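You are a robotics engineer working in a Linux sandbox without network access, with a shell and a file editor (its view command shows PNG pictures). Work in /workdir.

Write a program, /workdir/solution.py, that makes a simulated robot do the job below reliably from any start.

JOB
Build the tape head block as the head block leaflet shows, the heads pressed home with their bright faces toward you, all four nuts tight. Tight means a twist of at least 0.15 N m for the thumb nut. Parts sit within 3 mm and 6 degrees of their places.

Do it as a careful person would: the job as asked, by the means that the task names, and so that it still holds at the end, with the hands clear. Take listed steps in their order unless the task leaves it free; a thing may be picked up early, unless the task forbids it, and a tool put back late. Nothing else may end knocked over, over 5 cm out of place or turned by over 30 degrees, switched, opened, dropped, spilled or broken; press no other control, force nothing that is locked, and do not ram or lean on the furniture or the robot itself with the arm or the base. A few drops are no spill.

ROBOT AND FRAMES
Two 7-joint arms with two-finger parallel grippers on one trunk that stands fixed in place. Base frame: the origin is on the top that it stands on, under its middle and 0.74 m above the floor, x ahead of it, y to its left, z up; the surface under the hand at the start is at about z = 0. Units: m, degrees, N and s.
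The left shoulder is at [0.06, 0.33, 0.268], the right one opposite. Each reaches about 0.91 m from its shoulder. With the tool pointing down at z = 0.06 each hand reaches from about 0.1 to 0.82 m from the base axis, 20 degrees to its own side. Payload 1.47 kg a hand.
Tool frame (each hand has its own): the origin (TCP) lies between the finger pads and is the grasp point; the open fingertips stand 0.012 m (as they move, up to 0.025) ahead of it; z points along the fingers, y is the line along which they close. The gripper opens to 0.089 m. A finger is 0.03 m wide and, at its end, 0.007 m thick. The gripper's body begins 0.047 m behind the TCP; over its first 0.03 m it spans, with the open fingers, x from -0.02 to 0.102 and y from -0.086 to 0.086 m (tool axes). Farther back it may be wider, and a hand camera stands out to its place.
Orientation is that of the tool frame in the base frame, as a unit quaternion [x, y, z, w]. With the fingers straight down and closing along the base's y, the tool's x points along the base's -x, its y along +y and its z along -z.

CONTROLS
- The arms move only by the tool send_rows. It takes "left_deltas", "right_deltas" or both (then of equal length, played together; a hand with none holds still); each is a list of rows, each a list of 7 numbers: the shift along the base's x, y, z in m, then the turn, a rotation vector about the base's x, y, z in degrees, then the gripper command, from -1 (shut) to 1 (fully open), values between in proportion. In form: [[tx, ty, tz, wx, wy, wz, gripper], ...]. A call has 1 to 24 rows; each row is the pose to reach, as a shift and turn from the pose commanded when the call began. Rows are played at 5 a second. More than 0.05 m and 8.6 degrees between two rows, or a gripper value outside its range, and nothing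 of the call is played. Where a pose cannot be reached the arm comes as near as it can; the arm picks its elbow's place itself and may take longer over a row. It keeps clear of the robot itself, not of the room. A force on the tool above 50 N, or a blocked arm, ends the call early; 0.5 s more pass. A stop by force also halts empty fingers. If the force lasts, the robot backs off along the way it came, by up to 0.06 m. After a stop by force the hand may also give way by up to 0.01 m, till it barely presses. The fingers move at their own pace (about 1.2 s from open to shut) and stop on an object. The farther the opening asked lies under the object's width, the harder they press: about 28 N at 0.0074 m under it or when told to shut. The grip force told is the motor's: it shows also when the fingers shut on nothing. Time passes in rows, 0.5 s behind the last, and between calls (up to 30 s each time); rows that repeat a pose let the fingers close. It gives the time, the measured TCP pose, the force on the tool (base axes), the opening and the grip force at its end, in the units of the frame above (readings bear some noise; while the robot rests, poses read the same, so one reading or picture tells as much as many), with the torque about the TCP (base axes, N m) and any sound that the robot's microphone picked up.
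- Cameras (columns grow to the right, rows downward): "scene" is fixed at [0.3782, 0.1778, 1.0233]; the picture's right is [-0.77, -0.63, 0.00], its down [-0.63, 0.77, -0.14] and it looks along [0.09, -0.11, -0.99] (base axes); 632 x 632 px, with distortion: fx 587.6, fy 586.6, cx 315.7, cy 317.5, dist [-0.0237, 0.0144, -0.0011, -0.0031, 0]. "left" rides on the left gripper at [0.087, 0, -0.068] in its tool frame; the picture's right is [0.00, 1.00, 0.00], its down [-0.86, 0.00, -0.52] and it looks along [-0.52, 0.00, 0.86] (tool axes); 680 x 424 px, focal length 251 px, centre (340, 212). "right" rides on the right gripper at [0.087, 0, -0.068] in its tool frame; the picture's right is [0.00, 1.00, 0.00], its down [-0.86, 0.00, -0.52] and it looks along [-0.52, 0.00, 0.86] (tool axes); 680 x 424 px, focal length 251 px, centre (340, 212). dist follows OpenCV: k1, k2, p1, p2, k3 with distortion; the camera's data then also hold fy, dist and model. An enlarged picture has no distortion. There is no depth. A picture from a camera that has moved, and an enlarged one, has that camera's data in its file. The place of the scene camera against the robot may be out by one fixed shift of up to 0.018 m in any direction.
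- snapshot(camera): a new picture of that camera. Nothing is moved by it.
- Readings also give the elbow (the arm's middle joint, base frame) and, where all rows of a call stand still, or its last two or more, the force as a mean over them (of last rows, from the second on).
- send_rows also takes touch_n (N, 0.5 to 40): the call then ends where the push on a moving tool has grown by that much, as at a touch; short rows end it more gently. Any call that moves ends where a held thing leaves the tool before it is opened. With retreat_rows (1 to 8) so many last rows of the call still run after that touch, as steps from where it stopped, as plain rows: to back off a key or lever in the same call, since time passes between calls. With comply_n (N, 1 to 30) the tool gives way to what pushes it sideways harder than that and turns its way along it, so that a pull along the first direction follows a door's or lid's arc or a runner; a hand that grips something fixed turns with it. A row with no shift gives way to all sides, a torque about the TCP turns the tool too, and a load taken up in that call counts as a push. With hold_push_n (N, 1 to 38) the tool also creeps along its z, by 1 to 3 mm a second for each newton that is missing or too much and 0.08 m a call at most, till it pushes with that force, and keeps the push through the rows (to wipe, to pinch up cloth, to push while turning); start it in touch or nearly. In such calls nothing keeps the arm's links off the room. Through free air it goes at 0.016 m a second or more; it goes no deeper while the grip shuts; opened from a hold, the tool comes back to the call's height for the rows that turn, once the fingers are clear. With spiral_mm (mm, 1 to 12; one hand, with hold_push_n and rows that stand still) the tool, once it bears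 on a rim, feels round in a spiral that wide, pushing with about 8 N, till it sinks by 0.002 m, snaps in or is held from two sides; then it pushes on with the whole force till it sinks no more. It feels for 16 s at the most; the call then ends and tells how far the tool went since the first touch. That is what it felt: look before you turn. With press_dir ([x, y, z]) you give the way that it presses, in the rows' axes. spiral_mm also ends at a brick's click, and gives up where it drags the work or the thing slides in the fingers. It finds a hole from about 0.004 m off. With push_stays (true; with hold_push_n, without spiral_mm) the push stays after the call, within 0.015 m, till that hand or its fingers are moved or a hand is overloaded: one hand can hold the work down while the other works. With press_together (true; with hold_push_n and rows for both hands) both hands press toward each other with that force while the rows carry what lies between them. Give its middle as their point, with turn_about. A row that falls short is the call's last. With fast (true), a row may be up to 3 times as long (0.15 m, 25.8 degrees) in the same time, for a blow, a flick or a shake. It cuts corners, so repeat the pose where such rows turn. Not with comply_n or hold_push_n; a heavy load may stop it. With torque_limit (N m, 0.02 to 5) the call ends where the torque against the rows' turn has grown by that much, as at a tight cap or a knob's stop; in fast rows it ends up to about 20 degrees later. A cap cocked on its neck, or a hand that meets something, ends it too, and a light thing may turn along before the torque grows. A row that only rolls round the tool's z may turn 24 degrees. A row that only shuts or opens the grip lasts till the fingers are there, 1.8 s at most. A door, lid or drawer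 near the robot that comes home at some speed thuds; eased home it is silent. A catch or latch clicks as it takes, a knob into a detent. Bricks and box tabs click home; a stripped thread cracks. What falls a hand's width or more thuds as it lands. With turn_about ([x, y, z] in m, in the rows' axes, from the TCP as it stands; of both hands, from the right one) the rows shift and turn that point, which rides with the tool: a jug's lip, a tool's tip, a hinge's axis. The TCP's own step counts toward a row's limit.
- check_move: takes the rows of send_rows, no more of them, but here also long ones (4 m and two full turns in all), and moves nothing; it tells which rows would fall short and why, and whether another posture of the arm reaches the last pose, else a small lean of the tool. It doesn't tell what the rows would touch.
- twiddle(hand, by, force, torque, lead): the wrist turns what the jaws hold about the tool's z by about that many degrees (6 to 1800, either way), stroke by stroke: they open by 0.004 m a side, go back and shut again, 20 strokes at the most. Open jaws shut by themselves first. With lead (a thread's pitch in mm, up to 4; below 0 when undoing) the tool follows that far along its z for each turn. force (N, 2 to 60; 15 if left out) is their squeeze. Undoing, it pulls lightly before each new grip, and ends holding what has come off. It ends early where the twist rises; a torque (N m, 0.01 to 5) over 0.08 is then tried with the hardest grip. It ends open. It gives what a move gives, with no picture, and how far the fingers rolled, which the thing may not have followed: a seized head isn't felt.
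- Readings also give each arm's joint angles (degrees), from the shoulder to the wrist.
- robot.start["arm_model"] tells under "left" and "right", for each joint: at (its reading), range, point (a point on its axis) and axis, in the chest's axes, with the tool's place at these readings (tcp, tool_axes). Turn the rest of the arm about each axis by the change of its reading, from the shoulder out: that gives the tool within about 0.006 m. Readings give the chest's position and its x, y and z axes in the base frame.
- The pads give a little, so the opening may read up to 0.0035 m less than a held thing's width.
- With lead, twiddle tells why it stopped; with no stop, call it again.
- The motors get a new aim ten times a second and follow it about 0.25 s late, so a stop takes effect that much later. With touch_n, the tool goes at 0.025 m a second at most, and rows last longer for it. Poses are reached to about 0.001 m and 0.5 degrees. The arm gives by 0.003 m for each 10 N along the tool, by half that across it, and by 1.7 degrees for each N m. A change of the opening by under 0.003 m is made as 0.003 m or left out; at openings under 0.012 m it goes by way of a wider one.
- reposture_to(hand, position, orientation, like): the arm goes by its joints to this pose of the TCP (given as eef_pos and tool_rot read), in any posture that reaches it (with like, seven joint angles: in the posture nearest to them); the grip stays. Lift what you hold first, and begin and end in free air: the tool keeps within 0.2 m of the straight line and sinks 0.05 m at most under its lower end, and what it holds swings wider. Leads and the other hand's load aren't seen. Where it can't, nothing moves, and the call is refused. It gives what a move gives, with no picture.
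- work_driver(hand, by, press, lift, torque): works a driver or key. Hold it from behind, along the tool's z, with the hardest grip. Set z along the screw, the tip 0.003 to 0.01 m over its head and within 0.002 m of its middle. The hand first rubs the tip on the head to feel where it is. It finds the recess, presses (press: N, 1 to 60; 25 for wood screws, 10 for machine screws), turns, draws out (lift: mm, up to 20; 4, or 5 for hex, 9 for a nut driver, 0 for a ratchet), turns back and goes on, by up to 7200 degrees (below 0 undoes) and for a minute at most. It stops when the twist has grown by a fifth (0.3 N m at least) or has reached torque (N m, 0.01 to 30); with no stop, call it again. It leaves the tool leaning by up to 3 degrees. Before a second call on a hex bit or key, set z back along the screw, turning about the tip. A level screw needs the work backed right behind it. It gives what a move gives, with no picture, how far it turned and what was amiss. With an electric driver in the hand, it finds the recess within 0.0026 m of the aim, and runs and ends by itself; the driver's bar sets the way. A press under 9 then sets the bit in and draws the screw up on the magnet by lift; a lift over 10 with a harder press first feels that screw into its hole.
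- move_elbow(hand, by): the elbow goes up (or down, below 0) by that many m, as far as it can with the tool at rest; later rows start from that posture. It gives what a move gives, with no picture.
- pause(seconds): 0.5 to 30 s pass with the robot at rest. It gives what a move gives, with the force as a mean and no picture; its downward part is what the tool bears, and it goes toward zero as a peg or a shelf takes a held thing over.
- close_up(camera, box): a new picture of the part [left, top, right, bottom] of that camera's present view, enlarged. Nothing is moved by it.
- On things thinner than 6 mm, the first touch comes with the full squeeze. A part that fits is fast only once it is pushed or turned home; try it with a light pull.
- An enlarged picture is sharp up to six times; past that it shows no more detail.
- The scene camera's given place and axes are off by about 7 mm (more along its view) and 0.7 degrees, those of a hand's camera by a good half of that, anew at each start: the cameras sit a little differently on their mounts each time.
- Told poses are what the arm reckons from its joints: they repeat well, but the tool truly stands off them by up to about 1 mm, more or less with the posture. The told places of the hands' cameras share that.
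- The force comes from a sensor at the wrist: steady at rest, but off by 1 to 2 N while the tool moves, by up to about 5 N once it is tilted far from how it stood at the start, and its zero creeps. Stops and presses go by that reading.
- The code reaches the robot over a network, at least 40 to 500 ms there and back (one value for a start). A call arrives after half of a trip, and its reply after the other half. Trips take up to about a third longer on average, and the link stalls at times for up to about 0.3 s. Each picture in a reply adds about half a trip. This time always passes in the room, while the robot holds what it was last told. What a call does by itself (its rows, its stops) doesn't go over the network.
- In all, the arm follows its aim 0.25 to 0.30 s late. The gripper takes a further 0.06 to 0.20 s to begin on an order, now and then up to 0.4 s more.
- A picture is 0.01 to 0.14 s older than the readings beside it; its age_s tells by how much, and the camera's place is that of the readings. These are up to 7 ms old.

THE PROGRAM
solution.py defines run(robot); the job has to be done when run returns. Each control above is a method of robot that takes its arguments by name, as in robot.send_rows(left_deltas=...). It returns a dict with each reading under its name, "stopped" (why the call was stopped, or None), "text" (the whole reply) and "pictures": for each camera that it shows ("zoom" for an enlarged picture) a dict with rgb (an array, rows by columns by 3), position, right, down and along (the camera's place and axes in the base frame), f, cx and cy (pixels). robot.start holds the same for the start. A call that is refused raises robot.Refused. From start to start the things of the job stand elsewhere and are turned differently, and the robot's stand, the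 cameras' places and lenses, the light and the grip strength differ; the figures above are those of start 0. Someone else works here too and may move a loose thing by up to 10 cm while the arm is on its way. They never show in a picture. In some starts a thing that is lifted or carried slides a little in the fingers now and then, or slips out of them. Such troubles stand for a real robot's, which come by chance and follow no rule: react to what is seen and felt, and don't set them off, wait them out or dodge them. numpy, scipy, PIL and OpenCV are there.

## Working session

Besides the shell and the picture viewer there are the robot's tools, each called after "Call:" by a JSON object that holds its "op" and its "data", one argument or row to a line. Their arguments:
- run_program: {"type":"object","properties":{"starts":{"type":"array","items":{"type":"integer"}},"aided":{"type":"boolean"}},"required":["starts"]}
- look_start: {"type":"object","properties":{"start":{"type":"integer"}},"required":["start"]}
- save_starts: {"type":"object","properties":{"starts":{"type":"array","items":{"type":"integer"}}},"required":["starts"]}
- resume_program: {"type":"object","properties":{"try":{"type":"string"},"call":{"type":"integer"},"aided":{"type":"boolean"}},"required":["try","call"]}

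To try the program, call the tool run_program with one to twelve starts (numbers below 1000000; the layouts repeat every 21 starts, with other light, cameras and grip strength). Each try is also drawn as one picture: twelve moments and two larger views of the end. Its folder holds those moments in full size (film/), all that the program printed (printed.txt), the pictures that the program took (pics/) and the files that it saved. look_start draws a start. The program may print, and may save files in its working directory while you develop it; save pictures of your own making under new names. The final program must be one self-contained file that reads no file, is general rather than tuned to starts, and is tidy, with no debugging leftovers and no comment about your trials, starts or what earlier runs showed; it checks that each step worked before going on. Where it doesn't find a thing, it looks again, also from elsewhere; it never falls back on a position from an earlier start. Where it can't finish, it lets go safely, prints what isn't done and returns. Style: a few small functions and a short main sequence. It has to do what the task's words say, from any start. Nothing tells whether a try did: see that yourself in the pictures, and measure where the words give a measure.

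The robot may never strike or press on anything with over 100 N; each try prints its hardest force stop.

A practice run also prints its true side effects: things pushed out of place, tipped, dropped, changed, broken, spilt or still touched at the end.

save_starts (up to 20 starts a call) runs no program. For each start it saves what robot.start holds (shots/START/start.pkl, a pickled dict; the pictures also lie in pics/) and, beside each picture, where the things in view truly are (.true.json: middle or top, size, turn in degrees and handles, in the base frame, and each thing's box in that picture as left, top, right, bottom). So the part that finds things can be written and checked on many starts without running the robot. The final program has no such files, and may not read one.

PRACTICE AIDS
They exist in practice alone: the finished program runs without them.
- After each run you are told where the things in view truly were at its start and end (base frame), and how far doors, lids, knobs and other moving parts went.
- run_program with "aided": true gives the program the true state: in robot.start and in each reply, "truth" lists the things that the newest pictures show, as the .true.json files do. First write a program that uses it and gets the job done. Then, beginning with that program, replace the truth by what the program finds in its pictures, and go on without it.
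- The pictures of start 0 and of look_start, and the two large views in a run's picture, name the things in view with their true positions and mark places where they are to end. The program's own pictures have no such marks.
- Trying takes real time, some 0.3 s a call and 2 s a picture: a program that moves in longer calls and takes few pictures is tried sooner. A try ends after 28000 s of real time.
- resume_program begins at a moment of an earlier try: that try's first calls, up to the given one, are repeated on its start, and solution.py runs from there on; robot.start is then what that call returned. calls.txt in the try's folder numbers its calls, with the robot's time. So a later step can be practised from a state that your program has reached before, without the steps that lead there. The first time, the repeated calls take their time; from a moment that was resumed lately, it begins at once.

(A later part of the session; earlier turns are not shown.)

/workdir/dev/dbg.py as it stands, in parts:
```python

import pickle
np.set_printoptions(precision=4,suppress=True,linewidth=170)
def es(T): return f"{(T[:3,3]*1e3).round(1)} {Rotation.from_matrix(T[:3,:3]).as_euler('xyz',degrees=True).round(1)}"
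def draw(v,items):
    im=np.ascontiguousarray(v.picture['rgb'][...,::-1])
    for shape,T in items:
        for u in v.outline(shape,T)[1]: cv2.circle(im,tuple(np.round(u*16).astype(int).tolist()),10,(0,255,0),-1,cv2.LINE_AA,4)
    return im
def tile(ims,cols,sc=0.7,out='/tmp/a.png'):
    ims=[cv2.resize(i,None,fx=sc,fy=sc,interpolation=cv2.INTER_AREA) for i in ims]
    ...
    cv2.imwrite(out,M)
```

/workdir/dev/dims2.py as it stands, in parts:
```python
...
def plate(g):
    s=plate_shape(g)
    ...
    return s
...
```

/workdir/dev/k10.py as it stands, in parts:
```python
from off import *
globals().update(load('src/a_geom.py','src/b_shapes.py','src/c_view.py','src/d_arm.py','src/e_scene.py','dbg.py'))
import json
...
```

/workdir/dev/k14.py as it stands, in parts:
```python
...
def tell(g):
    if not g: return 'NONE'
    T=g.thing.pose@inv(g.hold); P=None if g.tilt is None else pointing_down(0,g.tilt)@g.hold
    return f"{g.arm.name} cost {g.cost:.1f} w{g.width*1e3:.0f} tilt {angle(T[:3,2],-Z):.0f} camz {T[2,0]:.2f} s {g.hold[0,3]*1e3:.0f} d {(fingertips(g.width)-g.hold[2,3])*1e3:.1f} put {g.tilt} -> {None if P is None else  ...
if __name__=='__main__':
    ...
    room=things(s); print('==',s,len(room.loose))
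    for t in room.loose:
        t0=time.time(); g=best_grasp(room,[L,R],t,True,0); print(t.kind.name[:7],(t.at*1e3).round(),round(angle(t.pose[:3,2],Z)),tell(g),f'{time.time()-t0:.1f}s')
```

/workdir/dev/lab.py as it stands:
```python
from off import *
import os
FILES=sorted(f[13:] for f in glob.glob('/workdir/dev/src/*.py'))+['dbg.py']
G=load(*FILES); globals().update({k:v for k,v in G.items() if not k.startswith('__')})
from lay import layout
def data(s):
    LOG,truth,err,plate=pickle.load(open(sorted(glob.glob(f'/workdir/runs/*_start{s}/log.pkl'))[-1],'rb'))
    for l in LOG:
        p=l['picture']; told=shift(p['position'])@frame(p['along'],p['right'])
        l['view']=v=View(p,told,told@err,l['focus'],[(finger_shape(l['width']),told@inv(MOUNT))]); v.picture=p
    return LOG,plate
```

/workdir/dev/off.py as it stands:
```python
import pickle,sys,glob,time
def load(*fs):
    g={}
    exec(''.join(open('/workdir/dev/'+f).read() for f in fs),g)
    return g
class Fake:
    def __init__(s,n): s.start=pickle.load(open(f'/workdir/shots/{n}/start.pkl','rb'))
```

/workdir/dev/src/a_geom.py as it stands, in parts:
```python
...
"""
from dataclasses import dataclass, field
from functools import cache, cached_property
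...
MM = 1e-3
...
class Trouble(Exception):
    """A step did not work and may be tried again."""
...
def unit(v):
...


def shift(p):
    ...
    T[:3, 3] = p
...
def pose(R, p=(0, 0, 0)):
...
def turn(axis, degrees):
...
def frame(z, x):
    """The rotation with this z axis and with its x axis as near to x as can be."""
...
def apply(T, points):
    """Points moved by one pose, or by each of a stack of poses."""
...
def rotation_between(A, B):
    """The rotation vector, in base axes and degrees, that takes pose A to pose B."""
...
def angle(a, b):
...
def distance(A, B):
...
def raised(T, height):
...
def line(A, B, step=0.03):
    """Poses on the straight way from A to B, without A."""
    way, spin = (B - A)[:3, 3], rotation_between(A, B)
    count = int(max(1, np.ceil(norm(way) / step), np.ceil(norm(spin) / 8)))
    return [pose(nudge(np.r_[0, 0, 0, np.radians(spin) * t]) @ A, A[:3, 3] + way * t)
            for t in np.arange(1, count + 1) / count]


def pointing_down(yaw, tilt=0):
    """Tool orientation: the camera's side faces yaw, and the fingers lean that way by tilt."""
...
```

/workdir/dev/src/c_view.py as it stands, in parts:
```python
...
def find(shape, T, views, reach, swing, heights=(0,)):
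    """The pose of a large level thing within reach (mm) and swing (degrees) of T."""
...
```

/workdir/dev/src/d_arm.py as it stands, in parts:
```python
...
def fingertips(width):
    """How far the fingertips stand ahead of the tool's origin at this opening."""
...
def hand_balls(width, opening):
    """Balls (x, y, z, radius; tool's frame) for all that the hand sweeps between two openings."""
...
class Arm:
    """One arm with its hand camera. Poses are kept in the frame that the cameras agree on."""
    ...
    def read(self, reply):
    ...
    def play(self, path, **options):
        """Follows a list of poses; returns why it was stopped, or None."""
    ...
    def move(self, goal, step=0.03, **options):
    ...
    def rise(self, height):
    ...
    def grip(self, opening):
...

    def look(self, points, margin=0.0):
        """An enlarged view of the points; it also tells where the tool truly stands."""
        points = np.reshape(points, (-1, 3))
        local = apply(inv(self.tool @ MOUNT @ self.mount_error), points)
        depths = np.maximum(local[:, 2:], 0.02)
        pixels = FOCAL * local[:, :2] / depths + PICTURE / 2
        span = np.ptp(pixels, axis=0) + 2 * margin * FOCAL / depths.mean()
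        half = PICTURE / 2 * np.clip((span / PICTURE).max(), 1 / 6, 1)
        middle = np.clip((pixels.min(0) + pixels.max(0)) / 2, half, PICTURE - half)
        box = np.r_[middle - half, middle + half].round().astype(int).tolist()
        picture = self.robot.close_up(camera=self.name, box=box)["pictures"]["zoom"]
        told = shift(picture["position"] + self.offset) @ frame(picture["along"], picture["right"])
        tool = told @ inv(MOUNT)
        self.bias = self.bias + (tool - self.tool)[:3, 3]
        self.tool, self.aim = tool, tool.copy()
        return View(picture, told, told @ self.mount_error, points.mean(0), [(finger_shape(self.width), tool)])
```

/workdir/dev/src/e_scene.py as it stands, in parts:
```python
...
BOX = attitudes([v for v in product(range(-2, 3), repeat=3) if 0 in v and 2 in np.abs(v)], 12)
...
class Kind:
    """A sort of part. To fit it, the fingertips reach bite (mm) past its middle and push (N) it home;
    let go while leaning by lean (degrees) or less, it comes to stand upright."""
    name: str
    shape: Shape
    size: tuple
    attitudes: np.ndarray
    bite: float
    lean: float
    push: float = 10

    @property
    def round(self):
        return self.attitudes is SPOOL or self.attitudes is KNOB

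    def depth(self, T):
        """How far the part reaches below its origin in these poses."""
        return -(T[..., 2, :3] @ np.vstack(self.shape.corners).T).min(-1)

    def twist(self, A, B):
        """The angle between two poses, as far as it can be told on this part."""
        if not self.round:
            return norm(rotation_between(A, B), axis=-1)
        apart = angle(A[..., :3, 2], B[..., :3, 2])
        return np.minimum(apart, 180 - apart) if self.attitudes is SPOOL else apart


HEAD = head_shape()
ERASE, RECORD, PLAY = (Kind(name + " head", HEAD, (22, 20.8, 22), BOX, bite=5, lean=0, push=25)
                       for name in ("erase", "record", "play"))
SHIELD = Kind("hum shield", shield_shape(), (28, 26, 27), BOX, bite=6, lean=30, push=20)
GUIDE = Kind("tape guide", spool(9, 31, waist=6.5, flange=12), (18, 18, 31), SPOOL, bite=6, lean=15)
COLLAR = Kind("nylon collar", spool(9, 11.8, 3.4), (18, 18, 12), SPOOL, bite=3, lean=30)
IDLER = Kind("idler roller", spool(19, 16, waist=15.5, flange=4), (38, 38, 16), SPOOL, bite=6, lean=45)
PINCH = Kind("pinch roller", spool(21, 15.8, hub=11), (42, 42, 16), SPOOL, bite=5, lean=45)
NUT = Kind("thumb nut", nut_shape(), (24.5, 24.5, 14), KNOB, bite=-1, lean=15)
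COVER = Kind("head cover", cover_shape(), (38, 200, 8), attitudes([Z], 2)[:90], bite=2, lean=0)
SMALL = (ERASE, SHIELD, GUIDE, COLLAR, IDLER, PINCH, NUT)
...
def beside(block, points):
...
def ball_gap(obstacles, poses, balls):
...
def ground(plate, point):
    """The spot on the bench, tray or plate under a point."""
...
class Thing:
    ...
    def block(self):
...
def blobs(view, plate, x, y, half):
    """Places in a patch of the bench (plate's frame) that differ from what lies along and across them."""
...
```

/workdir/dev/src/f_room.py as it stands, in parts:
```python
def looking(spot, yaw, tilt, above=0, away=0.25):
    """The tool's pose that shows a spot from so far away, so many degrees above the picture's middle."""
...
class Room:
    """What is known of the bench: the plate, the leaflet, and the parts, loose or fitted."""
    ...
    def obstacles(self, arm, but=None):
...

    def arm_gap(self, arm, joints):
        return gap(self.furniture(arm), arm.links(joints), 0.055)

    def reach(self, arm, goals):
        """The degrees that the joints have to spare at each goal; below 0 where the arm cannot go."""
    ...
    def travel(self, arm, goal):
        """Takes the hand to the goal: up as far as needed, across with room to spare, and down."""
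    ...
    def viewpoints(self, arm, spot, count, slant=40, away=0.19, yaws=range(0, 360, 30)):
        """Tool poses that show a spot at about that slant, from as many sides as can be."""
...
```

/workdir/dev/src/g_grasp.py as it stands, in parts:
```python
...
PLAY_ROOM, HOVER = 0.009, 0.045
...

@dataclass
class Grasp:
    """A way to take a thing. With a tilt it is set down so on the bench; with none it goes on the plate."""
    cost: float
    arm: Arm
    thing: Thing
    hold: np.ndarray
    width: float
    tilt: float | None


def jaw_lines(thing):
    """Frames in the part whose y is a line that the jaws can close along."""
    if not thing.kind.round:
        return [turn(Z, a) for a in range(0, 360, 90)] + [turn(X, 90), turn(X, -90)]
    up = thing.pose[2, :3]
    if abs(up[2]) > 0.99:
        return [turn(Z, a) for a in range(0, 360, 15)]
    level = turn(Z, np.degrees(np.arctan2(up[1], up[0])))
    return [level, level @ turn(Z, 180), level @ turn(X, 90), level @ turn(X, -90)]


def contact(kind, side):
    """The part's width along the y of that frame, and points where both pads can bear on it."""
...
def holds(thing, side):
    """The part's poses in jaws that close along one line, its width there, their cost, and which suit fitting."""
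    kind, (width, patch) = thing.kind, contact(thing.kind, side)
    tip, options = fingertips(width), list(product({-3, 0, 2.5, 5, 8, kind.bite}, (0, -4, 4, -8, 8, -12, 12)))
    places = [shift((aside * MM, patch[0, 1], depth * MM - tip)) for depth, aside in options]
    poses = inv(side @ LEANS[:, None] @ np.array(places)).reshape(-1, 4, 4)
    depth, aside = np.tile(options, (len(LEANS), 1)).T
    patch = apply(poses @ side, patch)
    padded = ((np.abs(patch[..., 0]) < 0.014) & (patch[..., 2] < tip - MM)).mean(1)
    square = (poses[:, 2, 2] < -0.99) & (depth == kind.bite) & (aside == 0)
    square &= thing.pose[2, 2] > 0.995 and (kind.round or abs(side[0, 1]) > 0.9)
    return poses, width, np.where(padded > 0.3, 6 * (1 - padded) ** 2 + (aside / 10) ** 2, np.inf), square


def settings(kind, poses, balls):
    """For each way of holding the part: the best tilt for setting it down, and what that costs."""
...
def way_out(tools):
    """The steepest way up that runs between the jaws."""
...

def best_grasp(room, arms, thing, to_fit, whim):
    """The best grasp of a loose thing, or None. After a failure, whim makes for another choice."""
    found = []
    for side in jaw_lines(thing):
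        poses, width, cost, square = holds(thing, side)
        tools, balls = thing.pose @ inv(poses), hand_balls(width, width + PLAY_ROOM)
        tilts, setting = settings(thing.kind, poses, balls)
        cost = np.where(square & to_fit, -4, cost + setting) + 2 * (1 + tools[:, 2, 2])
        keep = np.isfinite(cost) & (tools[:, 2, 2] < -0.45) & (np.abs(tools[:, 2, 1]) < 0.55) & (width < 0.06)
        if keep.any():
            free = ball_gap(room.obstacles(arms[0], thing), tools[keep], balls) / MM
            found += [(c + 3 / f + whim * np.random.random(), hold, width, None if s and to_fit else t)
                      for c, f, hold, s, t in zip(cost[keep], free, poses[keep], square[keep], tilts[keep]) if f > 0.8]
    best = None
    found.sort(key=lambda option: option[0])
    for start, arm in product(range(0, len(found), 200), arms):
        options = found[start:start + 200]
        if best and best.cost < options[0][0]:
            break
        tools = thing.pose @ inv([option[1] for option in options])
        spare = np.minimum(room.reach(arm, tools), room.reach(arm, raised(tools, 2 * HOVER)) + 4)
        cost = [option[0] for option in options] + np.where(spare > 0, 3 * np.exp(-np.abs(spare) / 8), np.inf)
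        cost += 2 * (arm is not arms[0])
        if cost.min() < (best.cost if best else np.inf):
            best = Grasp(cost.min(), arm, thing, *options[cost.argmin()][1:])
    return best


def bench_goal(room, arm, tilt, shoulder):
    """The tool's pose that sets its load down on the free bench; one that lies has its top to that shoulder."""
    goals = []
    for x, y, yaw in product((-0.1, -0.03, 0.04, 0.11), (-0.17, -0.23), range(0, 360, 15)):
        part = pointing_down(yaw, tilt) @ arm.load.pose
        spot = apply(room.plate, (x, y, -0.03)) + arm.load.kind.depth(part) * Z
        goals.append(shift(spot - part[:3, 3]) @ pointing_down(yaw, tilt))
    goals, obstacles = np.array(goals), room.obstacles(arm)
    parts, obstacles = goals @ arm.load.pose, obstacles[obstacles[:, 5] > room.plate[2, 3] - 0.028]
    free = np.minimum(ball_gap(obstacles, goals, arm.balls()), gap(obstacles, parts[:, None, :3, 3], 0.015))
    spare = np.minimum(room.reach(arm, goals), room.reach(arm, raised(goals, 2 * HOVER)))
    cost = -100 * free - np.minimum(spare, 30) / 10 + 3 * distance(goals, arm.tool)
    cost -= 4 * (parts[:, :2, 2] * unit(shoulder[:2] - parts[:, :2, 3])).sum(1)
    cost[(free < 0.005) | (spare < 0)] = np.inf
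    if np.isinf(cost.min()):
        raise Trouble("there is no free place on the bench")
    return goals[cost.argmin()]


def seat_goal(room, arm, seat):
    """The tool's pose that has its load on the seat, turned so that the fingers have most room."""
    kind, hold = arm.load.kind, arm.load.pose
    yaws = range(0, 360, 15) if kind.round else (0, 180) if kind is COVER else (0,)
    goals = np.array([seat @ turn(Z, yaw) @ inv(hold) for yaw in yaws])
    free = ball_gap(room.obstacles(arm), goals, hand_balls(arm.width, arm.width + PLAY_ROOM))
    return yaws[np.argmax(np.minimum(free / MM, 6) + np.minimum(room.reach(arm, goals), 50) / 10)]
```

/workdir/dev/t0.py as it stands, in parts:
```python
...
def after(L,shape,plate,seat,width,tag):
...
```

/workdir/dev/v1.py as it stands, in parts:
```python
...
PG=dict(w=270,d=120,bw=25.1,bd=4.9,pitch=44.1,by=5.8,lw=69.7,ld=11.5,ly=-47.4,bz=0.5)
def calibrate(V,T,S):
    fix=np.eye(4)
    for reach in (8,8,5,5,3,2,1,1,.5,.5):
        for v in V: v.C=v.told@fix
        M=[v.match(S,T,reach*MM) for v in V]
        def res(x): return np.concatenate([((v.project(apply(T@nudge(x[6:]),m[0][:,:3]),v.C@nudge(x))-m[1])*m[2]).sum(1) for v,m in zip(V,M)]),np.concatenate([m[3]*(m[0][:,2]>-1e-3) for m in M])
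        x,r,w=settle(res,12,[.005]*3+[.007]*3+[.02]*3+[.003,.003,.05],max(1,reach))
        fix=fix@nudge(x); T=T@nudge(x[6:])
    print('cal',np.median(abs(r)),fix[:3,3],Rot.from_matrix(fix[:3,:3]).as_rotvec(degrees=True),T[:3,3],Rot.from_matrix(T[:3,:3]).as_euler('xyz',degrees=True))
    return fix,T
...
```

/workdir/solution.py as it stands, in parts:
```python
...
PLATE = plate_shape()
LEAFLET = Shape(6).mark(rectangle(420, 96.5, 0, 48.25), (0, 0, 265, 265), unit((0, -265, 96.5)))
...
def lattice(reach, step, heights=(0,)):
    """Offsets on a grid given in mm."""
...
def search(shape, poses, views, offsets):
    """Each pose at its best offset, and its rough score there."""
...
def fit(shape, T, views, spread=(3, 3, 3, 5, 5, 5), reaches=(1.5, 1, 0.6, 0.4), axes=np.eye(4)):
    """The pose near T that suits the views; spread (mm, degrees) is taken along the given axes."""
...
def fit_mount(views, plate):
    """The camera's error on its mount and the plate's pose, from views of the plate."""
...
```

```bash
cd /workdir/dev; python3 - <<'E'
s=open('src/g_grasp.py').read()
s=s.replace("6 * (1 - padded) ** 2","10 * (1 - padded) ** 2")
a=s.index('@dataclass'); b=s.index('def jaw_lines')
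s=s[:a]+'''@dataclass
class Grasp:
    """A way to take a thing: the tool's pose in the part before the jaws close, and the part's in the tool after.

    With a tilt it is to be set down so on the bench; with none it can go on the plate.
    """
    cost: float
    approach: np.ndarray
    hold: np.ndarray
    width: float
    opening: float
    tilt: float | None
    thing: Thing
    arm: Arm = None


'''+s[b:]
a=s.index('def best_grasp'); b=s.index('def bench_goal')
s=s[:a]+'''def grasps(thing, obstacles, to_fit):
    """All grasps that leave the hand room; in some the closing jaws turn the part a little."""
    upright = thing.kind.round and thing.pose[2, 2] > 0.99
    for side, twist in product(jaw_lines(thing), (0,) if upright else (0, 12, -12, 24, -24)):
        poses, width, cost, square = holds(thing, side)
        turned = inv(pose(thing.pose)) @ turn(Z, twist) @ pose(thing.pose)
        opening = contact(thing.kind, turned @ side)[0] + PLAY_ROOM
        tools, balls = thing.pose @ turned @ inv(poses), hand_balls(width, opening)
        (tilts, setting), square = settings(thing.kind, poses, balls), square & (to_fit and not twist)
        cost = np.where(square, -4, cost + setting) + 2 * (1 + tools[:, 2, 2]) + abs(twist) / 3
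        keep = np.flatnonzero(np.isfinite(cost) & (tools[:, 2, 2] < -0.45) & (np.abs(tools[:, 2, 1]) < 0.55))
        for i, free in zip(keep, ball_gap(obstacles, tools[keep], balls) / MM):
            if free > 0.5 and opening < 0.07:
                yield Grasp(cost[i] + 4 / (free + 0.5), turned @ inv(poses[i]), poses[i], width, opening,
                            None if square[i] else tilts[i], thing)


def best_grasp(room, arms, things, to_fit, whim):
    """The best grasp of any of these things, or None. After a failure, whim makes for another choice."""
    found = [grasp for thing in things for grasp in grasps(thing, room.obstacles(arms[0], thing), to_fit)]
    for grasp in found:
        grasp.cost += whim * np.random.random()
    best, found = None, sorted(found, key=lambda grasp: grasp.cost)
    for start, arm in product(range(0, len(found), 300), arms):
        options = found[start:start + 300]
        if best and best.cost < options[0].cost:
            break
        tools = np.array([grasp.thing.pose @ grasp.approach for grasp in options])
        spare = np.minimum(room.reach(arm, tools), room.reach(arm, raised(tools, 2 * HOVER)) + 4)
        cost = np.where(spare > 0, 3 * np.exp(-np.abs(spare) / 8) + 2 * (arm is not arms[0]), np.inf)
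        cost += [grasp.cost for grasp in options]
        if cost.min() < (best.cost if best else np.inf):
            best = replace(options[cost.argmin()], cost=cost.min(), arm=arm)
    return best


'''+s[b:]
a=s.index('def seat_goal')
s=s[:a]+'''def seat_yaw(room, arm, seat):
    """How the load is best turned on its seat, for the fingers to have room and the wrist to be easy."""
    kind = arm.load.kind
    yaws = range(0, 360, 15) if kind.round else (0, 180) if kind is COVER else (0,)
    goals = np.array([seat @ turn(Z, yaw) @ inv(arm.load.pose) for yaw in yaws])
    free = ball_gap(room.obstacles(arm), goals, hand_balls(arm.width, arm.width + PLAY_ROOM))
    return yaws[np.argmax(np.minimum(free / MM, 6) + np.minimum(room.reach(arm, goals), 50) / 10)]
'''
open('src/g_grasp.py','w').write(s)
s=open('src/a_geom.py').read().replace("import dataclass, field","import dataclass, replace"); open('src/a_geom.py','w').write(s)
s=open('k14.py').read().replace("T=g.thing.pose@inv(g.hold)","T=g.thing.pose@g.approach").replace("[L,R],t,True","[L,R],[t],True").replace('w{g.width*1e3:.0f}','w{g.width*1e3:.0f}/{g.opening*1e3-9:.0f}').replace("for t in room.loose:","for t in [t for t in room.loose if t.pose[2,2]<0.9]:"); open('k14.py','w').write(s)
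E
export OMP_NUM_THREADS=1; python3 k14.py 128 135 > /tmp/o1 2>&1 & python3 k14.py 133 136 > /tmp/o2 2>&1; wait; cat /tmp/o1 /tmp/o2 | cut -c1-150
```

```text
== 128 15
thumb n [120.  89.  11.] 48 right cost 4.6 w24/24 tilt 33 camz -0.55 s 4 d 2.5 put 0 -> 15 1.5s
erase h [807.  88.  16.] 40 left cost 18.6 w22/31 tilt 35 camz -0.57 s -0 d 5.0 put 15 -> 90 2.3s
play he [825. -21.  20.] 90 left cost 11.5 w30/30 tilt 45 camz 0.71 s -8 d 2.5 put 45 -> 90 2.2s
record  [655.   7.  20.] 90 left cost 3.6 w22/22 tilt 30 camz -0.50 s 4 d 2.5 put 60 -> 0 2.1s
== 135 15
hum shi [316. 109.  13.] 90 left cost 4.1 w26/26 tilt 0 camz 0.00 s 0 d 8.0 put 60 -> 30 3.0s
record  [825. -27.  20.] 92 left cost 17.1 w22/22 tilt 30 camz 0.27 s -4 d -3.0 put 15 -> 90 1.5s
play he [819.  55.  19.] 90 left cost 10.4 w30/30 tilt 30 camz 0.50 s -4 d 2.5 put 30 -> 90 1.7s
erase h [793. -92.  18.] 90 left cost 11.9 w30/30 tilt 45 camz 0.71 s -8 d 2.5 put 45 -> 90 1.6s
nylon c [545.  92.   8.] 90 left cost 3.6 w18/18 tilt 0 camz -0.00 s -8 d 2.5 put 60 -> 30 2.4s
== 133 15
play he [828. -38.  20.] 90 left cost 10.7 w22/22 tilt 45 camz 0.71 s -0 d -3.0 put -45 -> 0 2.2s
record  [746. -34.  19.] 90 left cost 10.3 w22/22 tilt 15 camz 0.26 s -0 d 2.5 put 15 -> 90 2.2s
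== 136 15
record  [827. -66.  19.] 90 right cost 12.4 w30/30 tilt 30 camz 0.50 s -4 d 2.5 put 30 -> 90 2.5s
erase h [ 746. -141.   18.] 90 right cost 11.2 w30/30 tilt 15 camz 0.26 s -4 d 2.5 put 15 -> 90 2.2s
play he [710.  20.  19.] 90 left cost 9.8 w30/30 tilt 15 camz -0.26 s 8 d 5.0 put -15 -> 90 1.6s
```

```bash
cd /workdir/dev; python3 - <<'E'
s=open('src/a_geom.py').read().replace("from dataclasses","from collections import Counter\nfrom dataclasses"); open('src/a_geom.py','w').write(s)
s=open('src/e_scene.py').read()
s=s.replace('''    def depth(self, T):''','''    @property
    def yaws(self):
        """Turns about its own axis after which the part looks the same."""
        return range(0, 360, 15) if self.round else (0,) if self.attitudes is BOX else (0, 180)

    def depth(self, T):''')
open('src/e_scene.py','w').write(s)
s=open('src/g_grasp.py').read()
s=s.replace('''    kind = arm.load.kind
    yaws = range(0, 360, 15) if kind.round else (0, 180) if kind is COVER else (0,)
''','''    yaws = arm.load.kind.yaws
''')
open('src/g_grasp.py','w').write(s)
E
cat > src/h_job.py <<'E'


# ---------------------------------------------------------------- the job

@dataclass
class Step:
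    """A part, its seat on the plate (mm), and how far over the seat it meets its socket or post."""
    kind: Kind
    seat: tuple
    entry: float
    yaw: float = 0

    def on(self, plate):
        return plate @ shift(np.multiply(self.seat, MM)) @ turn(Z, self.yaw)

    def height_of(self, thing, plate):
        """How far (mm) the thing stands over this seat, if it is in line with it."""
        seat = self.on(plate)
        twist = min(self.kind.twist(thing.pose, seat @ turn(Z, yaw)) for yaw in self.kind.yaws)
        *aside, over = (thing.at - seat[:3, 3]) / MM
        return over if thing.kind is self.kind and twist < 6 and norm(aside) < 3 else np.inf


STEPS = [Step(ERASE, (-44, 24.6, 11), 8), Step(RECORD, (0, 24.6, 11), 8), Step(PLAY, (44, 24.6, 11), 8),
         Step(SHIELD, (44, 25, 13.5), 22),
         Step(COLLAR, (-105, -31, 6), 39), Step(COLLAR, (105, -31, 6), 39),
         Step(GUIDE, (-84, 27, 15.5), 50), Step(GUIDE, (84, 27, 15.5), 50),
         Step(COVER, (0, 27, 35), 19, yaw=90), Step(IDLER, (-105, -31, 20), 27), Step(PINCH, (105, -31, 20), 27),
         Step(NUT, (-84, 27, 46), 11), Step(NUT, (84, 27, 46), 11),
         Step(NUT, (-105, -31, 35), 11), Step(NUT, (105, -31, 35), 11)]
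TILES = [(x, y) for y in (0.05, -0.29) for x in (0.315, 0.105, -0.105, -0.315)]
TIGHT, PITCH = 0.3, 1.0


class Eyes:
    """Finds things and keeps the room's lists true. One arm works at a time; the other rests."""

    def __init__(self, robot):
        self.room, self.left, self.right = Room(), Arm(robot, "left", 1), Arm(robot, "right", -1)
        self.arm, self.surveys = self.right, 0

    def use(self, arm):
        if arm is not self.arm:
            self.room.travel(self.arm, self.arm.rest)
            self.arm = arm
        return arm

    def look(self, points, margin, goal=None, but=None):
        if goal is not None:
            self.room.travel(self.arm, goal)
        view = self.arm.look(points, margin)
        view.blockers += [(thing.kind.shape, thing.pose) for thing in self.room.loose + self.room.fitted
                          if thing is not but and norm(thing.at - view.focus) < margin + 0.1]
        return view

    def overview(self, aside=0.0):
        """Two pictures of the whole bench."""
        self.use(self.left)
        goals = shift((0.47, 0.12, 0.42)) @ pointing_down(-90, 35), shift((0.42, -0.05, 0.42)) @ pointing_down(0, 25)
        return [self.look((0.5, -0.1, 0), 1, shift((aside, 0, 0)) @ goal) for goal in goals]

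    def calibrate(self, arm):
        """Finds how the arm's camera sits on its mount; returns the plate's pose as that arm sees it."""
        self.use(arm)
        plate = self.room.plate
        views = [self.look(apply(plate, PLATE.edges[:, :3]), 0.015, looking(plate[:3, 3], arm.side * yaw, tilt))
                 for yaw, tilt in ((-110, 0), (-20, 35), (90, 0), (90, 35))]
        arm.mount_error, plate = fit_mount(views, plate)
        for view in views:
            view.camera = view.told @ arm.mount_error
        return pose(frame(Z, plate[:3, 0]), plate[:3, 3]) if agreement(PLATE, plate, views)[1] > 0.6 else None

    def find_kit(self):
        """Finds the plate and the leaflet, and brings both cameras into one frame."""
        room = self.room
        for aside in (0, 0.08, -0.08):
            views = self.overview(aside)
            room.plate = find(PLATE, shift((0.5, 0, 0.03)), views[:1], 200, 180)
            room.leaflet = find(LEAFLET, room.plate @ shift((0, 0.24, -0.03)), views, 160, 20)
            room.plate = self.calibrate(self.left)
            other = None if room.plate is None else self.calibrate(self.right)
            if other is not None:
                self.right.offset = (room.plate - other)[:3, 3]
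                room.leaflet = find(LEAFLET, room.plate @ shift((0, 0.24, -0.03)), self.overview(), 160, 20)
                return
        raise Trouble("the plate cannot be found")

    def inspect(self, kinds, spot, heights=range(-10, 13, 2)):
        """Looks closely at what rests on a spot, from three sides, and notes it if it is one of these kinds."""
        room, middle = self.room, spot + (max(heights) + min(heights) + 20) / 2 * MM * Z
        margin = (max(max(kind.size) for kind in kinds) / 2 + 16 + max(heights) / 4) * MM
        views = [self.look(middle, margin, goal) for goal in list(room.viewpoints(self.arm, middle, 3))]
        thing = recognise(kinds, spot, views, lattice(14, 1.5, heights), 16)
        if thing.sure and all(norm(thing.at - known.at) > 0.01 for known in room.loose + room.fitted):
            room.loose.append(thing)
            return thing
        return None

    def missing(self):
        return Counter(step.kind for step in STEPS) - Counter(t.kind for t in self.room.loose + self.room.fitted)

    def scan(self, x, y):
        """Pictures a patch of the bench: forgets what has gone from it, and returns hints of what is new."""
        room, half = self.room, np.array([0.105, 0.18])
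        corners = apply(room.plate, [(x + a, y + b, -0.02) for a in (-0.125, 0.125) for b in (-0.19, 0.19)])
        slant = (0, 25, 15)[self.surveys % 3]
        view = self.look(corners, 0, next(room.viewpoints(self.arm, corners.mean(0), 1, slant, 0.38)))
        view.blockers = view.blockers[:1]
        for thing in list(room.loose):
            if (np.abs(apply(inv(room.plate), thing.at)[:2] - (x, y)) <= half).all():
                if agreement(thing.kind.shape, thing.pose, [view])[1] < 0.55:
                    room.loose.remove(thing)
        return [recognise(SMALL, spot, [view], lattice(18, 1.2), 4)
                for spot in blobs(view, room.plate, x, y, half) if not room.taken(spot)]

    def find_cover(self):
        plate = self.room.plate
        T = find(COVER.shape, plate @ shift((0, 0.1, -0.014)), self.overview(), 200, 90, (-12, 0, 12))
        self.inspect([COVER], T[:3, 3] - 0.004 * Z)

    def take_stock(self):
        """Looks over the tray, and further out if need be, until every part is accounted for."""
        room = self.room
        self.use(self.left)
        for tiles in (TILES[:4], TILES[4:]):
            hints = [hint for tile in tiles for hint in self.scan(*tile)]
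            if COVER in self.missing():
                self.find_cover()
            hints.sort(key=lambda hint: 30 * (ground(room.plate, hint.at)[2] > room.plate[2, 3] - MM) - hint.score)
            misses = 0
            for hint in hints:
                if self.missing() and misses < 8 and hint.score > 8 and not room.taken(hint.at):
                    misses += self.inspect(SMALL, ground(room.plate, hint.at)) is None
            if not self.missing():
                break
        self.surveys += 1


class Hands(Eyes):
    """Takes parts up, turns them upright and fits them."""

    def follow(self, thing):
        """Measures the thing again from just over it; it may have been moved."""
        view = self.look(thing.at, (max(thing.kind.size) / 2 + 14) * MM, but=thing)
        poses, _ = search(thing.kind.shape, thing.pose[None], [view], lattice(3, 0.5))
        T = fit(thing.kind.shape, poses[0], [view], (2, 2, 0.01, 0.01, 0.01, 3), (1, 0.6, 0.4))
        if agreement(thing.kind.shape, T, [view])[1] < 0.5:
            self.room.loose.remove(thing)
            raise Trouble(f"the {thing.kind.name} is no longer where it was")
        thing.pose = T

    def feel(self, goal, force):
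        """Goes to the goal, slowly at the last, or until it touches; returns how far short it stopped."""
        arm = self.arm
        near = shift(0.008 * unit((arm.aim - goal)[:3, 3])) @ goal
        touched = arm.play(line(arm.aim, near, 0.005) + line(near, goal, 0.002), touch_n=force)
        return distance(arm.tool, goal) if touched else 0

    def pick(self, grasp):
        arm, thing = self.use(grasp.arm), grasp.thing
        arm.opening, way = grasp.opening, way_out(thing.pose @ grasp.approach)
        self.room.travel(arm, shift(HOVER * way) @ thing.pose @ grasp.approach)
        self.follow(thing)
        goal = thing.pose @ grasp.approach
        arm.move(shift((HOVER - 0.005) * way) @ goal)
        short = self.feel(goal, 5)
        self.room.loose.remove(thing)
        if short > 0.004:
            raise Trouble(f"the fingers met something on their way to the {thing.kind.name}")
        if short:
            arm.move(shift(MM * way) @ arm.aim)
        arm.grip(0)
        if not grasp.width - 0.004 < arm.width < grasp.opening - PLAY_ROOM + 0.003:
            arm.grip(grasp.opening)
            raise Trouble(f"the jaws did not close on the {thing.kind.name}")
        offset = apply(inv(arm.tool), (goal @ grasp.hold)[:3, 3])
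        arm.load = Thing(thing.kind, pose(grasp.hold, (offset[0], grasp.hold[1, 3], offset[2])))

    def lift(self):
        if self.arm.move(shift(HOVER * way_out(self.arm.aim)) @ self.arm.aim, 0.01):
            raise Trouble(f"the {self.arm.load.kind.name} did not come up")

    def in_hand(self, start):
        """The load's pose in the tool as the camera sees it, looked for about that pose."""
        arm, shape = self.arm, self.arm.load.kind.shape
        view = self.look((arm.tool @ start)[:3, 3], 0.03)
        poses = np.array([arm.tool @ shift(start[:3, 3]) @ turn(Y, a) @ pose(start) for a in range(-20, 21, 4)])
        offsets = np.array(list(product(np.arange(-6, 6.1, 0.5), [0], [0]))) * MM @ arm.tool[:3, :3].T
        poses, scores = search(shape, poses, [view], offsets)
        T = fit(shape, poses[scores.argmax()], [view], (2, 0.5, 2, 0.5, 3, 0.5), (1, 0.6, 0.4), arm.tool)
        return inv(arm.tool) @ T

    def let_go(self):
        arm = self.arm
        arm.grip(arm.width + PLAY_ROOM)
        arm.load = None
        arm.move(shift(HOVER * way_out(arm.aim)) @ arm.aim, 0.015)

    def set_down(self, tilt):
        """Puts the load on the bench and looks how it has come to rest."""
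        arm, kind = self.arm, self.arm.load.kind
        goal = bench_goal(self.room, arm, tilt, self.left.pivots[0])
        self.room.travel(arm, raised(goal, 0.025))
        self.feel(raised(goal, -0.004), 2.5)
        spot = ground(self.room.plate, (arm.tool @ arm.load.pose)[:3, 3])
        self.let_go()
        if not self.inspect([kind], spot, range(-4, 5, 2)):
            raise Trouble(f"the {kind.name} is not where it was set down")

    def line_up(self, step):
        """Carries the load over its seat; returns the tool's pose that has it home."""
        arm, room = self.arm, self.room
        before = self.in_hand(arm.load.pose)
        self.lift()
        spin = turn(Z, seat_yaw(room, arm, step.on(room.plate)))
        room.travel(arm, raised(step.on(room.plate) @ spin @ inv(arm.load.pose), step.entry * MM + 0.02))
        after = self.in_hand(before)
        view = self.look(step.on(room.plate)[:3, 3] * (1, 1, 0) + room.plate[2, 3] * Z, 0.07)
        view.blockers.append((step.kind.shape, arm.tool @ arm.load.pose))
        plate = fit(PLATE, room.plate, [view], (1, 1, 0.1, 0.01, 0.01, 0.2), (2, 1, 0.5, 0.5))
        return step.on(plate) @ spin @ inv(arm.load.pose)

    def push_home(self, step, goal):
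        """Feels for the socket or post and pushes the load down on it."""
        arm = self.arm
        for spiral in (3, 5):
            arm.move(raised(goal, (step.entry + 8) * MM), 0.01)
            arm.play([arm.aim] * 5, hold_push_n=step.kind.push, spiral_mm=spiral)
            if (arm.tool - goal)[2, 3] < (step.entry - 3) * MM:
                return
            arm.rise(0.008)
        raise Trouble(f"the {step.kind.name} did not find its place")

    def tighten(self):
        """Runs the nut in the jaws down until it takes the torque."""
        arm, stopped = self.arm, None
        for _ in range(5):
            stopped = arm.twiddle(by=1080, force=15, torque=TIGHT, lead=PITCH)
            if stopped:
                break
        return "torque" in (stopped or "")

    def clear_way(self, things, whim):
        """A grasp that takes a neighbour of these things away to the bench."""
        near = [other for other in self.room.loose
                if other not in things and min(norm(other.at - thing.at) for thing in things) < 0.07]
        return best_grasp(self.room, (self.left, self.right), near, False, whim)

    def advance(self, step, whim):
        """Brings a part one move nearer to its seat; returns it once it is seen to be home."""
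        room = self.room
        things = [thing for thing in room.loose if thing.kind is step.kind]
        if not things:
            raise Trouble(f"no {step.kind.name} can be found")
        begun = [thing for thing in things if step.height_of(thing, room.plate) < step.entry - 3]
        grasp = best_grasp(room, (self.left, self.right), begun or things, True, whim) or self.clear_way(things, whim)
        if grasp is None:
            raise Trouble(f"the {step.kind.name} cannot be gripped")
        self.pick(grasp)
        if grasp.tilt is not None:
            self.lift()
            return self.set_down(grasp.tilt)
        if begun:
            self.arm.play([self.arm.aim] * 10, hold_push_n=step.kind.push)
        else:
            self.push_home(step, self.line_up(step))
        fast = step.kind is not NUT or self.tighten()
        self.let_go()
        seat = step.on(room.plate)
        thing = self.inspect([step.kind], seat[:3, 3] - step.kind.depth(seat) * Z, range(-2, step.entry + 4, 2))
        if not (thing and fast and abs(step.height_of(thing, room.plate)) < 2.5):
            raise Trouble(f"the {step.kind.name} is not home")
        return thing

    def make_safe(self):
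        """Ends with the hand empty and lifted."""
        arm = self.arm
        if arm.load and arm.width > 0.008:
            tilts, _ = settings(arm.load.kind, arm.load.pose[None], hand_balls(arm.width, arm.width + PLAY_ROOM))
            self.set_down(tilts[0])
        elif arm.load or arm.aim[2, 3] < 0.1:
            self.let_go()

    def carry_out(self, step):
        troubles, thing = 0, None
        for _ in range(14):
            try:
                if thing is False:
                    self.make_safe()
                    self.take_stock()
                thing = self.advance(step, troubles)
            except Trouble as trouble:
                print(f"Trying again: {trouble}.")
                troubles, thing = troubles + 1, False
            if thing:
                self.room.loose.remove(thing)
                self.room.fitted.append(Thing(step.kind, step.on(self.room.plate)))
                return
        raise Trouble(f"the {step.kind.name} could not be fitted")


def run(robot):
    hands = Hands(robot)
    try:
        hands.find_kit()
        hands.take_stock()
        for step in STEPS:
            hands.carry_out(step)
        print("The head block is built.")
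    except (Trouble, robot.Refused) as trouble:
        left = ", ".join(step.kind.name for step in STEPS[len(hands.room.fitted):])
        print(f"Stopped: {trouble}. Not fitted: {left}.")
    for finish in (hands.make_safe, lambda: hands.room.travel(hands.arm, hands.arm.rest)):
        try:
            finish()
        except (Trouble, robot.Refused) as trouble:
            print(f"Could not clear away: {trouble}.")
E
python3 - <<'E'
def sub(f,a,b):
    s=open(f).read(); assert a in s,(f,a); open(f,'w').write(s.replace(a,b))
sub('src/f_room.py','''    def arm_gap(''','''    def taken(self, spot):
        return any(beside(thing.block(), spot) < 0.006 for thing in self.loose + self.fitted)

    def arm_gap(''')
sub('src/d_arm.py','''    def look(self''','''    def twiddle(self, **how):
        """Turns what is between the jaws, and leaves them open; returns why it stopped, or None."""
        reply = self.read(self.robot.twiddle(hand=self.name, **how))
        self.aim, self.opening, self.load = self.tool.copy(), self.width, None
        return reply["stopped"]

    def look(self''')
sub('src/a_geom.py','''    count = int(max(1, np.ceil(norm(way) / step), np.ceil(norm(spin) / 8)))''','''    count = int(max(1, np.ceil(norm(way) / step - 1e-6), np.ceil(norm(spin) / 8)))''')
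E
cat > spy.py <<'E'


# ======== development only ========
import time, json, traceback
OPT=globals().get('OPT',{})
_View=View
class View(_View):
    def __init__(s,picture,*a,**k): super().__init__(picture,*a,**k); s.picture=picture; s.n=SPY.n
LOG=[]; T0=time.time()
class Spy:
    def __init__(s,r): s.r=r; s.start=r.start; s.Refused=r.Refused; s.truth=[]; s.n=0; s.clock=0; s.last=None
    def __getattr__(s,n):
        def f(**k):
            s.n+=1; x=getattr(s.r,n)(**k); s.clock=x.get('clock',s.clock)
            if n=='close_up': s.truth=x.get('truth',[])
            t=' | '.join(l for l in x['text'].split('\n') if not l.startswith(('right_','left_','chest','right j','left j','clock')))
            if n!='close_up' and (x.get('stopped') or 'heard' in t or n=='twiddle'): say('   >',n,{a:b for a,b in k.items() if 'deltas' not in a and a!='hand'},t.split('; the commanded')[0][:230])
            return x
        return f
def say(*a): print(f'[{SPY.n} {SPY.clock:.0f}s r{time.time()-T0:.0f}]',*a,flush=True)
def mm(p): return (np.asarray(p)*1e3).round(1).tolist()
def true_of(kind,at):
    ts=[t for t in SPY.truth if t['name']==kind.name]
    if not ts: return None
    return min(ts,key=lambda t:norm(np.subtract(t['centre'],at)))
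def middle(kind,T): return apply(T,[0,0,-0.004]) if kind.shape is HEAD else T[:3,3]
def vs(kind,T):
    t=true_of(kind,T[:3,3])
    return f"{kind.name} {mm(T[:3,3])} t{angle(T[:3,2],Z):.0f} y{np.degrees(np.arctan2(T[1,0],T[0,0])):.0f}"+(f" err {mm(middle(kind,T)-t['centre'])} true t{t['tilt']} y{t['yaw']}" if t else '')
def wrap(cls,name,after=None,before=None):
    f=getattr(cls,name)
    def g(s,*a,**k):
        if before: before(s,*a,**k)
        r=f(s,*a,**k)
        if after: after(s,r,*a,**k)
        return r
    setattr(cls,name,g)
def log_view(s,v,*a,**k):
    LOG.append(dict(n=v.n,by=sys._getframe(2).f_code.co_name,arm=s.arm.name,width=s.arm.width,focus=v.focus,told=v.told,camera=v.camera,truth=SPY.truth,joints=s.arm.joints,plate=s.room.plate,
        load=s.arm.load and (s.arm.load.kind.name,s.arm.load.pose),loose=[(t.kind.name,t.pose) for t in s.room.loose],fitted=[(t.kind.name,t.pose) for t in s.room.fitted]))
    if len(LOG)%10==0: pickle.dump(LOG,open('log.pkl','wb'))
import sys
wrap(Eyes,'look',log_view)
wrap(Eyes,'find_kit',lambda s,r:say('kit',es(s.room.plate),es(s.room.leaflet),mm(s.right.offset)))
_rec=recognise
def recognise(kinds,spot,views,*a):
    t=_rec(kinds,spot,views,*a)
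    if len(views)>1: say('  see',vs(t.kind,t.pose),f'{t.score:.0f} {t.share:.2f}')
    return t
wrap(Eyes,'take_stock',lambda s,r:say('stock missing',[k.name for k in s.missing()],len(s.room.loose)))
_agr=agreement
def agreement(shape,T,views):
    r=_agr(shape,T,views); who=sys._getframe(1).f_code.co_name
    if who in('follow','calibrate') or who=='scan' and r[1]<0.65: say('  agree',who,mm(T[:3,3]),round(r[1],2))
    return r
wrap(Hands,'follow',lambda s,r,t:say('  follow',vs(t.kind,t.pose)))
def tell(s,g):
    T=g.thing.pose@g.approach
    say(f"PICK {g.thing.kind.name} {g.arm.name} cost {g.cost:.1f} w{g.width*1e3:.0f}/{g.opening*1e3-9:.0f} tilt {angle(T[:3,2],-Z):.0f} camz {T[2,0]:.2f} s {g.hold[0,3]*1e3:.0f} d {(fingertips(g.width)-g.hold[2,3])*1e3:.1f} put {g.tilt}")
wrap(Hands,'pick',lambda s,r,g:say('  gripped',round(s.arm.width*1e3,1),mm(s.arm.load.pose[:3,3]),s.arm.joints.round().tolist()),tell)
wrap(Hands,'feel',lambda s,r,g,f:r and say('  short',round(r*1e3,1)))
def hand(s,r,start):
    k=s.arm.load.kind; t=true_of(k,s.arm.tool[:3,3]); H=s.arm.load.pose
    say('  in hand',mm((r-H)[:3,3]),rotation_between(H,r).round(1).tolist(),'true',t and (mm(apply(inv(s.arm.tool),t['centre'])-middle(k,H)),t['tilt']))
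wrap(Hands,'in_hand',hand)
wrap(Hands,'line_up',lambda s,r,st:say('  lined',mm((r-s.arm.aim)[:3,3])))
wrap(Hands,'push_home',lambda s,r,st,g:say('  pushed',mm((s.arm.tool-g)[:3,3])))
wrap(Hands,'carry_out',lambda s,r,st:say('DONE',st.kind.name))
if OPT.get('no_twiddle'):
    Hands.tighten=lambda s:True
    STEPS[:]=STEPS
_run=run
def run(robot):
    global SPY; SPY=Spy(robot)
    out=sys.stdout; sys.stdout=open('trace.txt','w')
    try: _run(SPY)
    except Exception: traceback.print_exc(file=sys.stdout)
    finally:
        pickle.dump(LOG,open('log.pkl','wb')); sys.stdout.close(); sys.stdout=out
        L=open('trace.txt').read().split('\n'); print(sum('DONE' in l for l in L),'done;',sum('Trying' in l for l in L),'retries;',L[-2][:150],round(time.time()-T0))
E
./mk.sh src/*.py dbg.py spy.py; wc ../solution.py; python3 -m pyflakes ../solution.py 2>&1 | head; python3 -c "
from off import *
load('../solution.py')"; cat ../runs/015_start128/calls.txt | sed -n 5,12p | cut -c1-150
```

```text
 1375  8486 68154 ../solution.py
python3.13: No module named pyflakes
5 12.4 s close_up
6 16.6 s send_rows
7 17.0 s close_up
8 21.6 s send_rows
9 22.0 s close_up
10 26.6 s send_rows
11 27.0 s close_up
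12 31.4 s send_rows
```

```bash
cd /workdir; ls dev dev/src runs | head -80; wc -l dev/src/*.py dev/spy.py dev/dbg.py; cat dev/mk.sh
```

```text
dev:
cache.py
cal0.py
cal1.py
cal2.py
calib.pkl
col106.pkl
d008.npy
dbg.py
dims.py
dims2.py
feat.pkl
fix008.pkl
fix008b.pkl
grip0.py
guessa.pkl
guessb.pkl
k1.py
k10.py
k11.py
k12.py
k13.py
k14.py
k15.py
k2.py
k3.py
k4.py
k5.py
k6.py
k7.py
k8.py
k9.py
kin0.py
lab.py
lay.py
mk.sh
mont.py
off.py
spy.py
src
t0.py
t1.py
t2.py
t3.py
t4.py
things128.pkl
things133.pkl
things135.pkl
things136.pkl
v1.py
x0.py
x1.py

dev/src:
a_geom.py
b_shapes.py
c_view.py
d_arm.py
e_scene.py
f_room.py
g_grasp.py
h_job.py

runs:
002_start1
004_start1
005_start1
006_start1
007_start1
008_start1
009_start1
010_start3
011_start3
012_start3
012_start7
013_start105
013_start106
013_start107
013_start108
013_start109
   95 dev/src/a_geom.py
  136 dev/src/b_shapes.py
  191 dev/src/c_view.py
  151 dev/src/d_arm.py
  177 dev/src/e_scene.py
   73 dev/src/f_room.py
  141 dev/src/g_grasp.py
  317 dev/src/h_job.py
   80 dev/spy.py
   14 dev/dbg.py
 1375 total
#!/bin/sh
cd /workdir/dev; cat "$@" > ../solution.py
```

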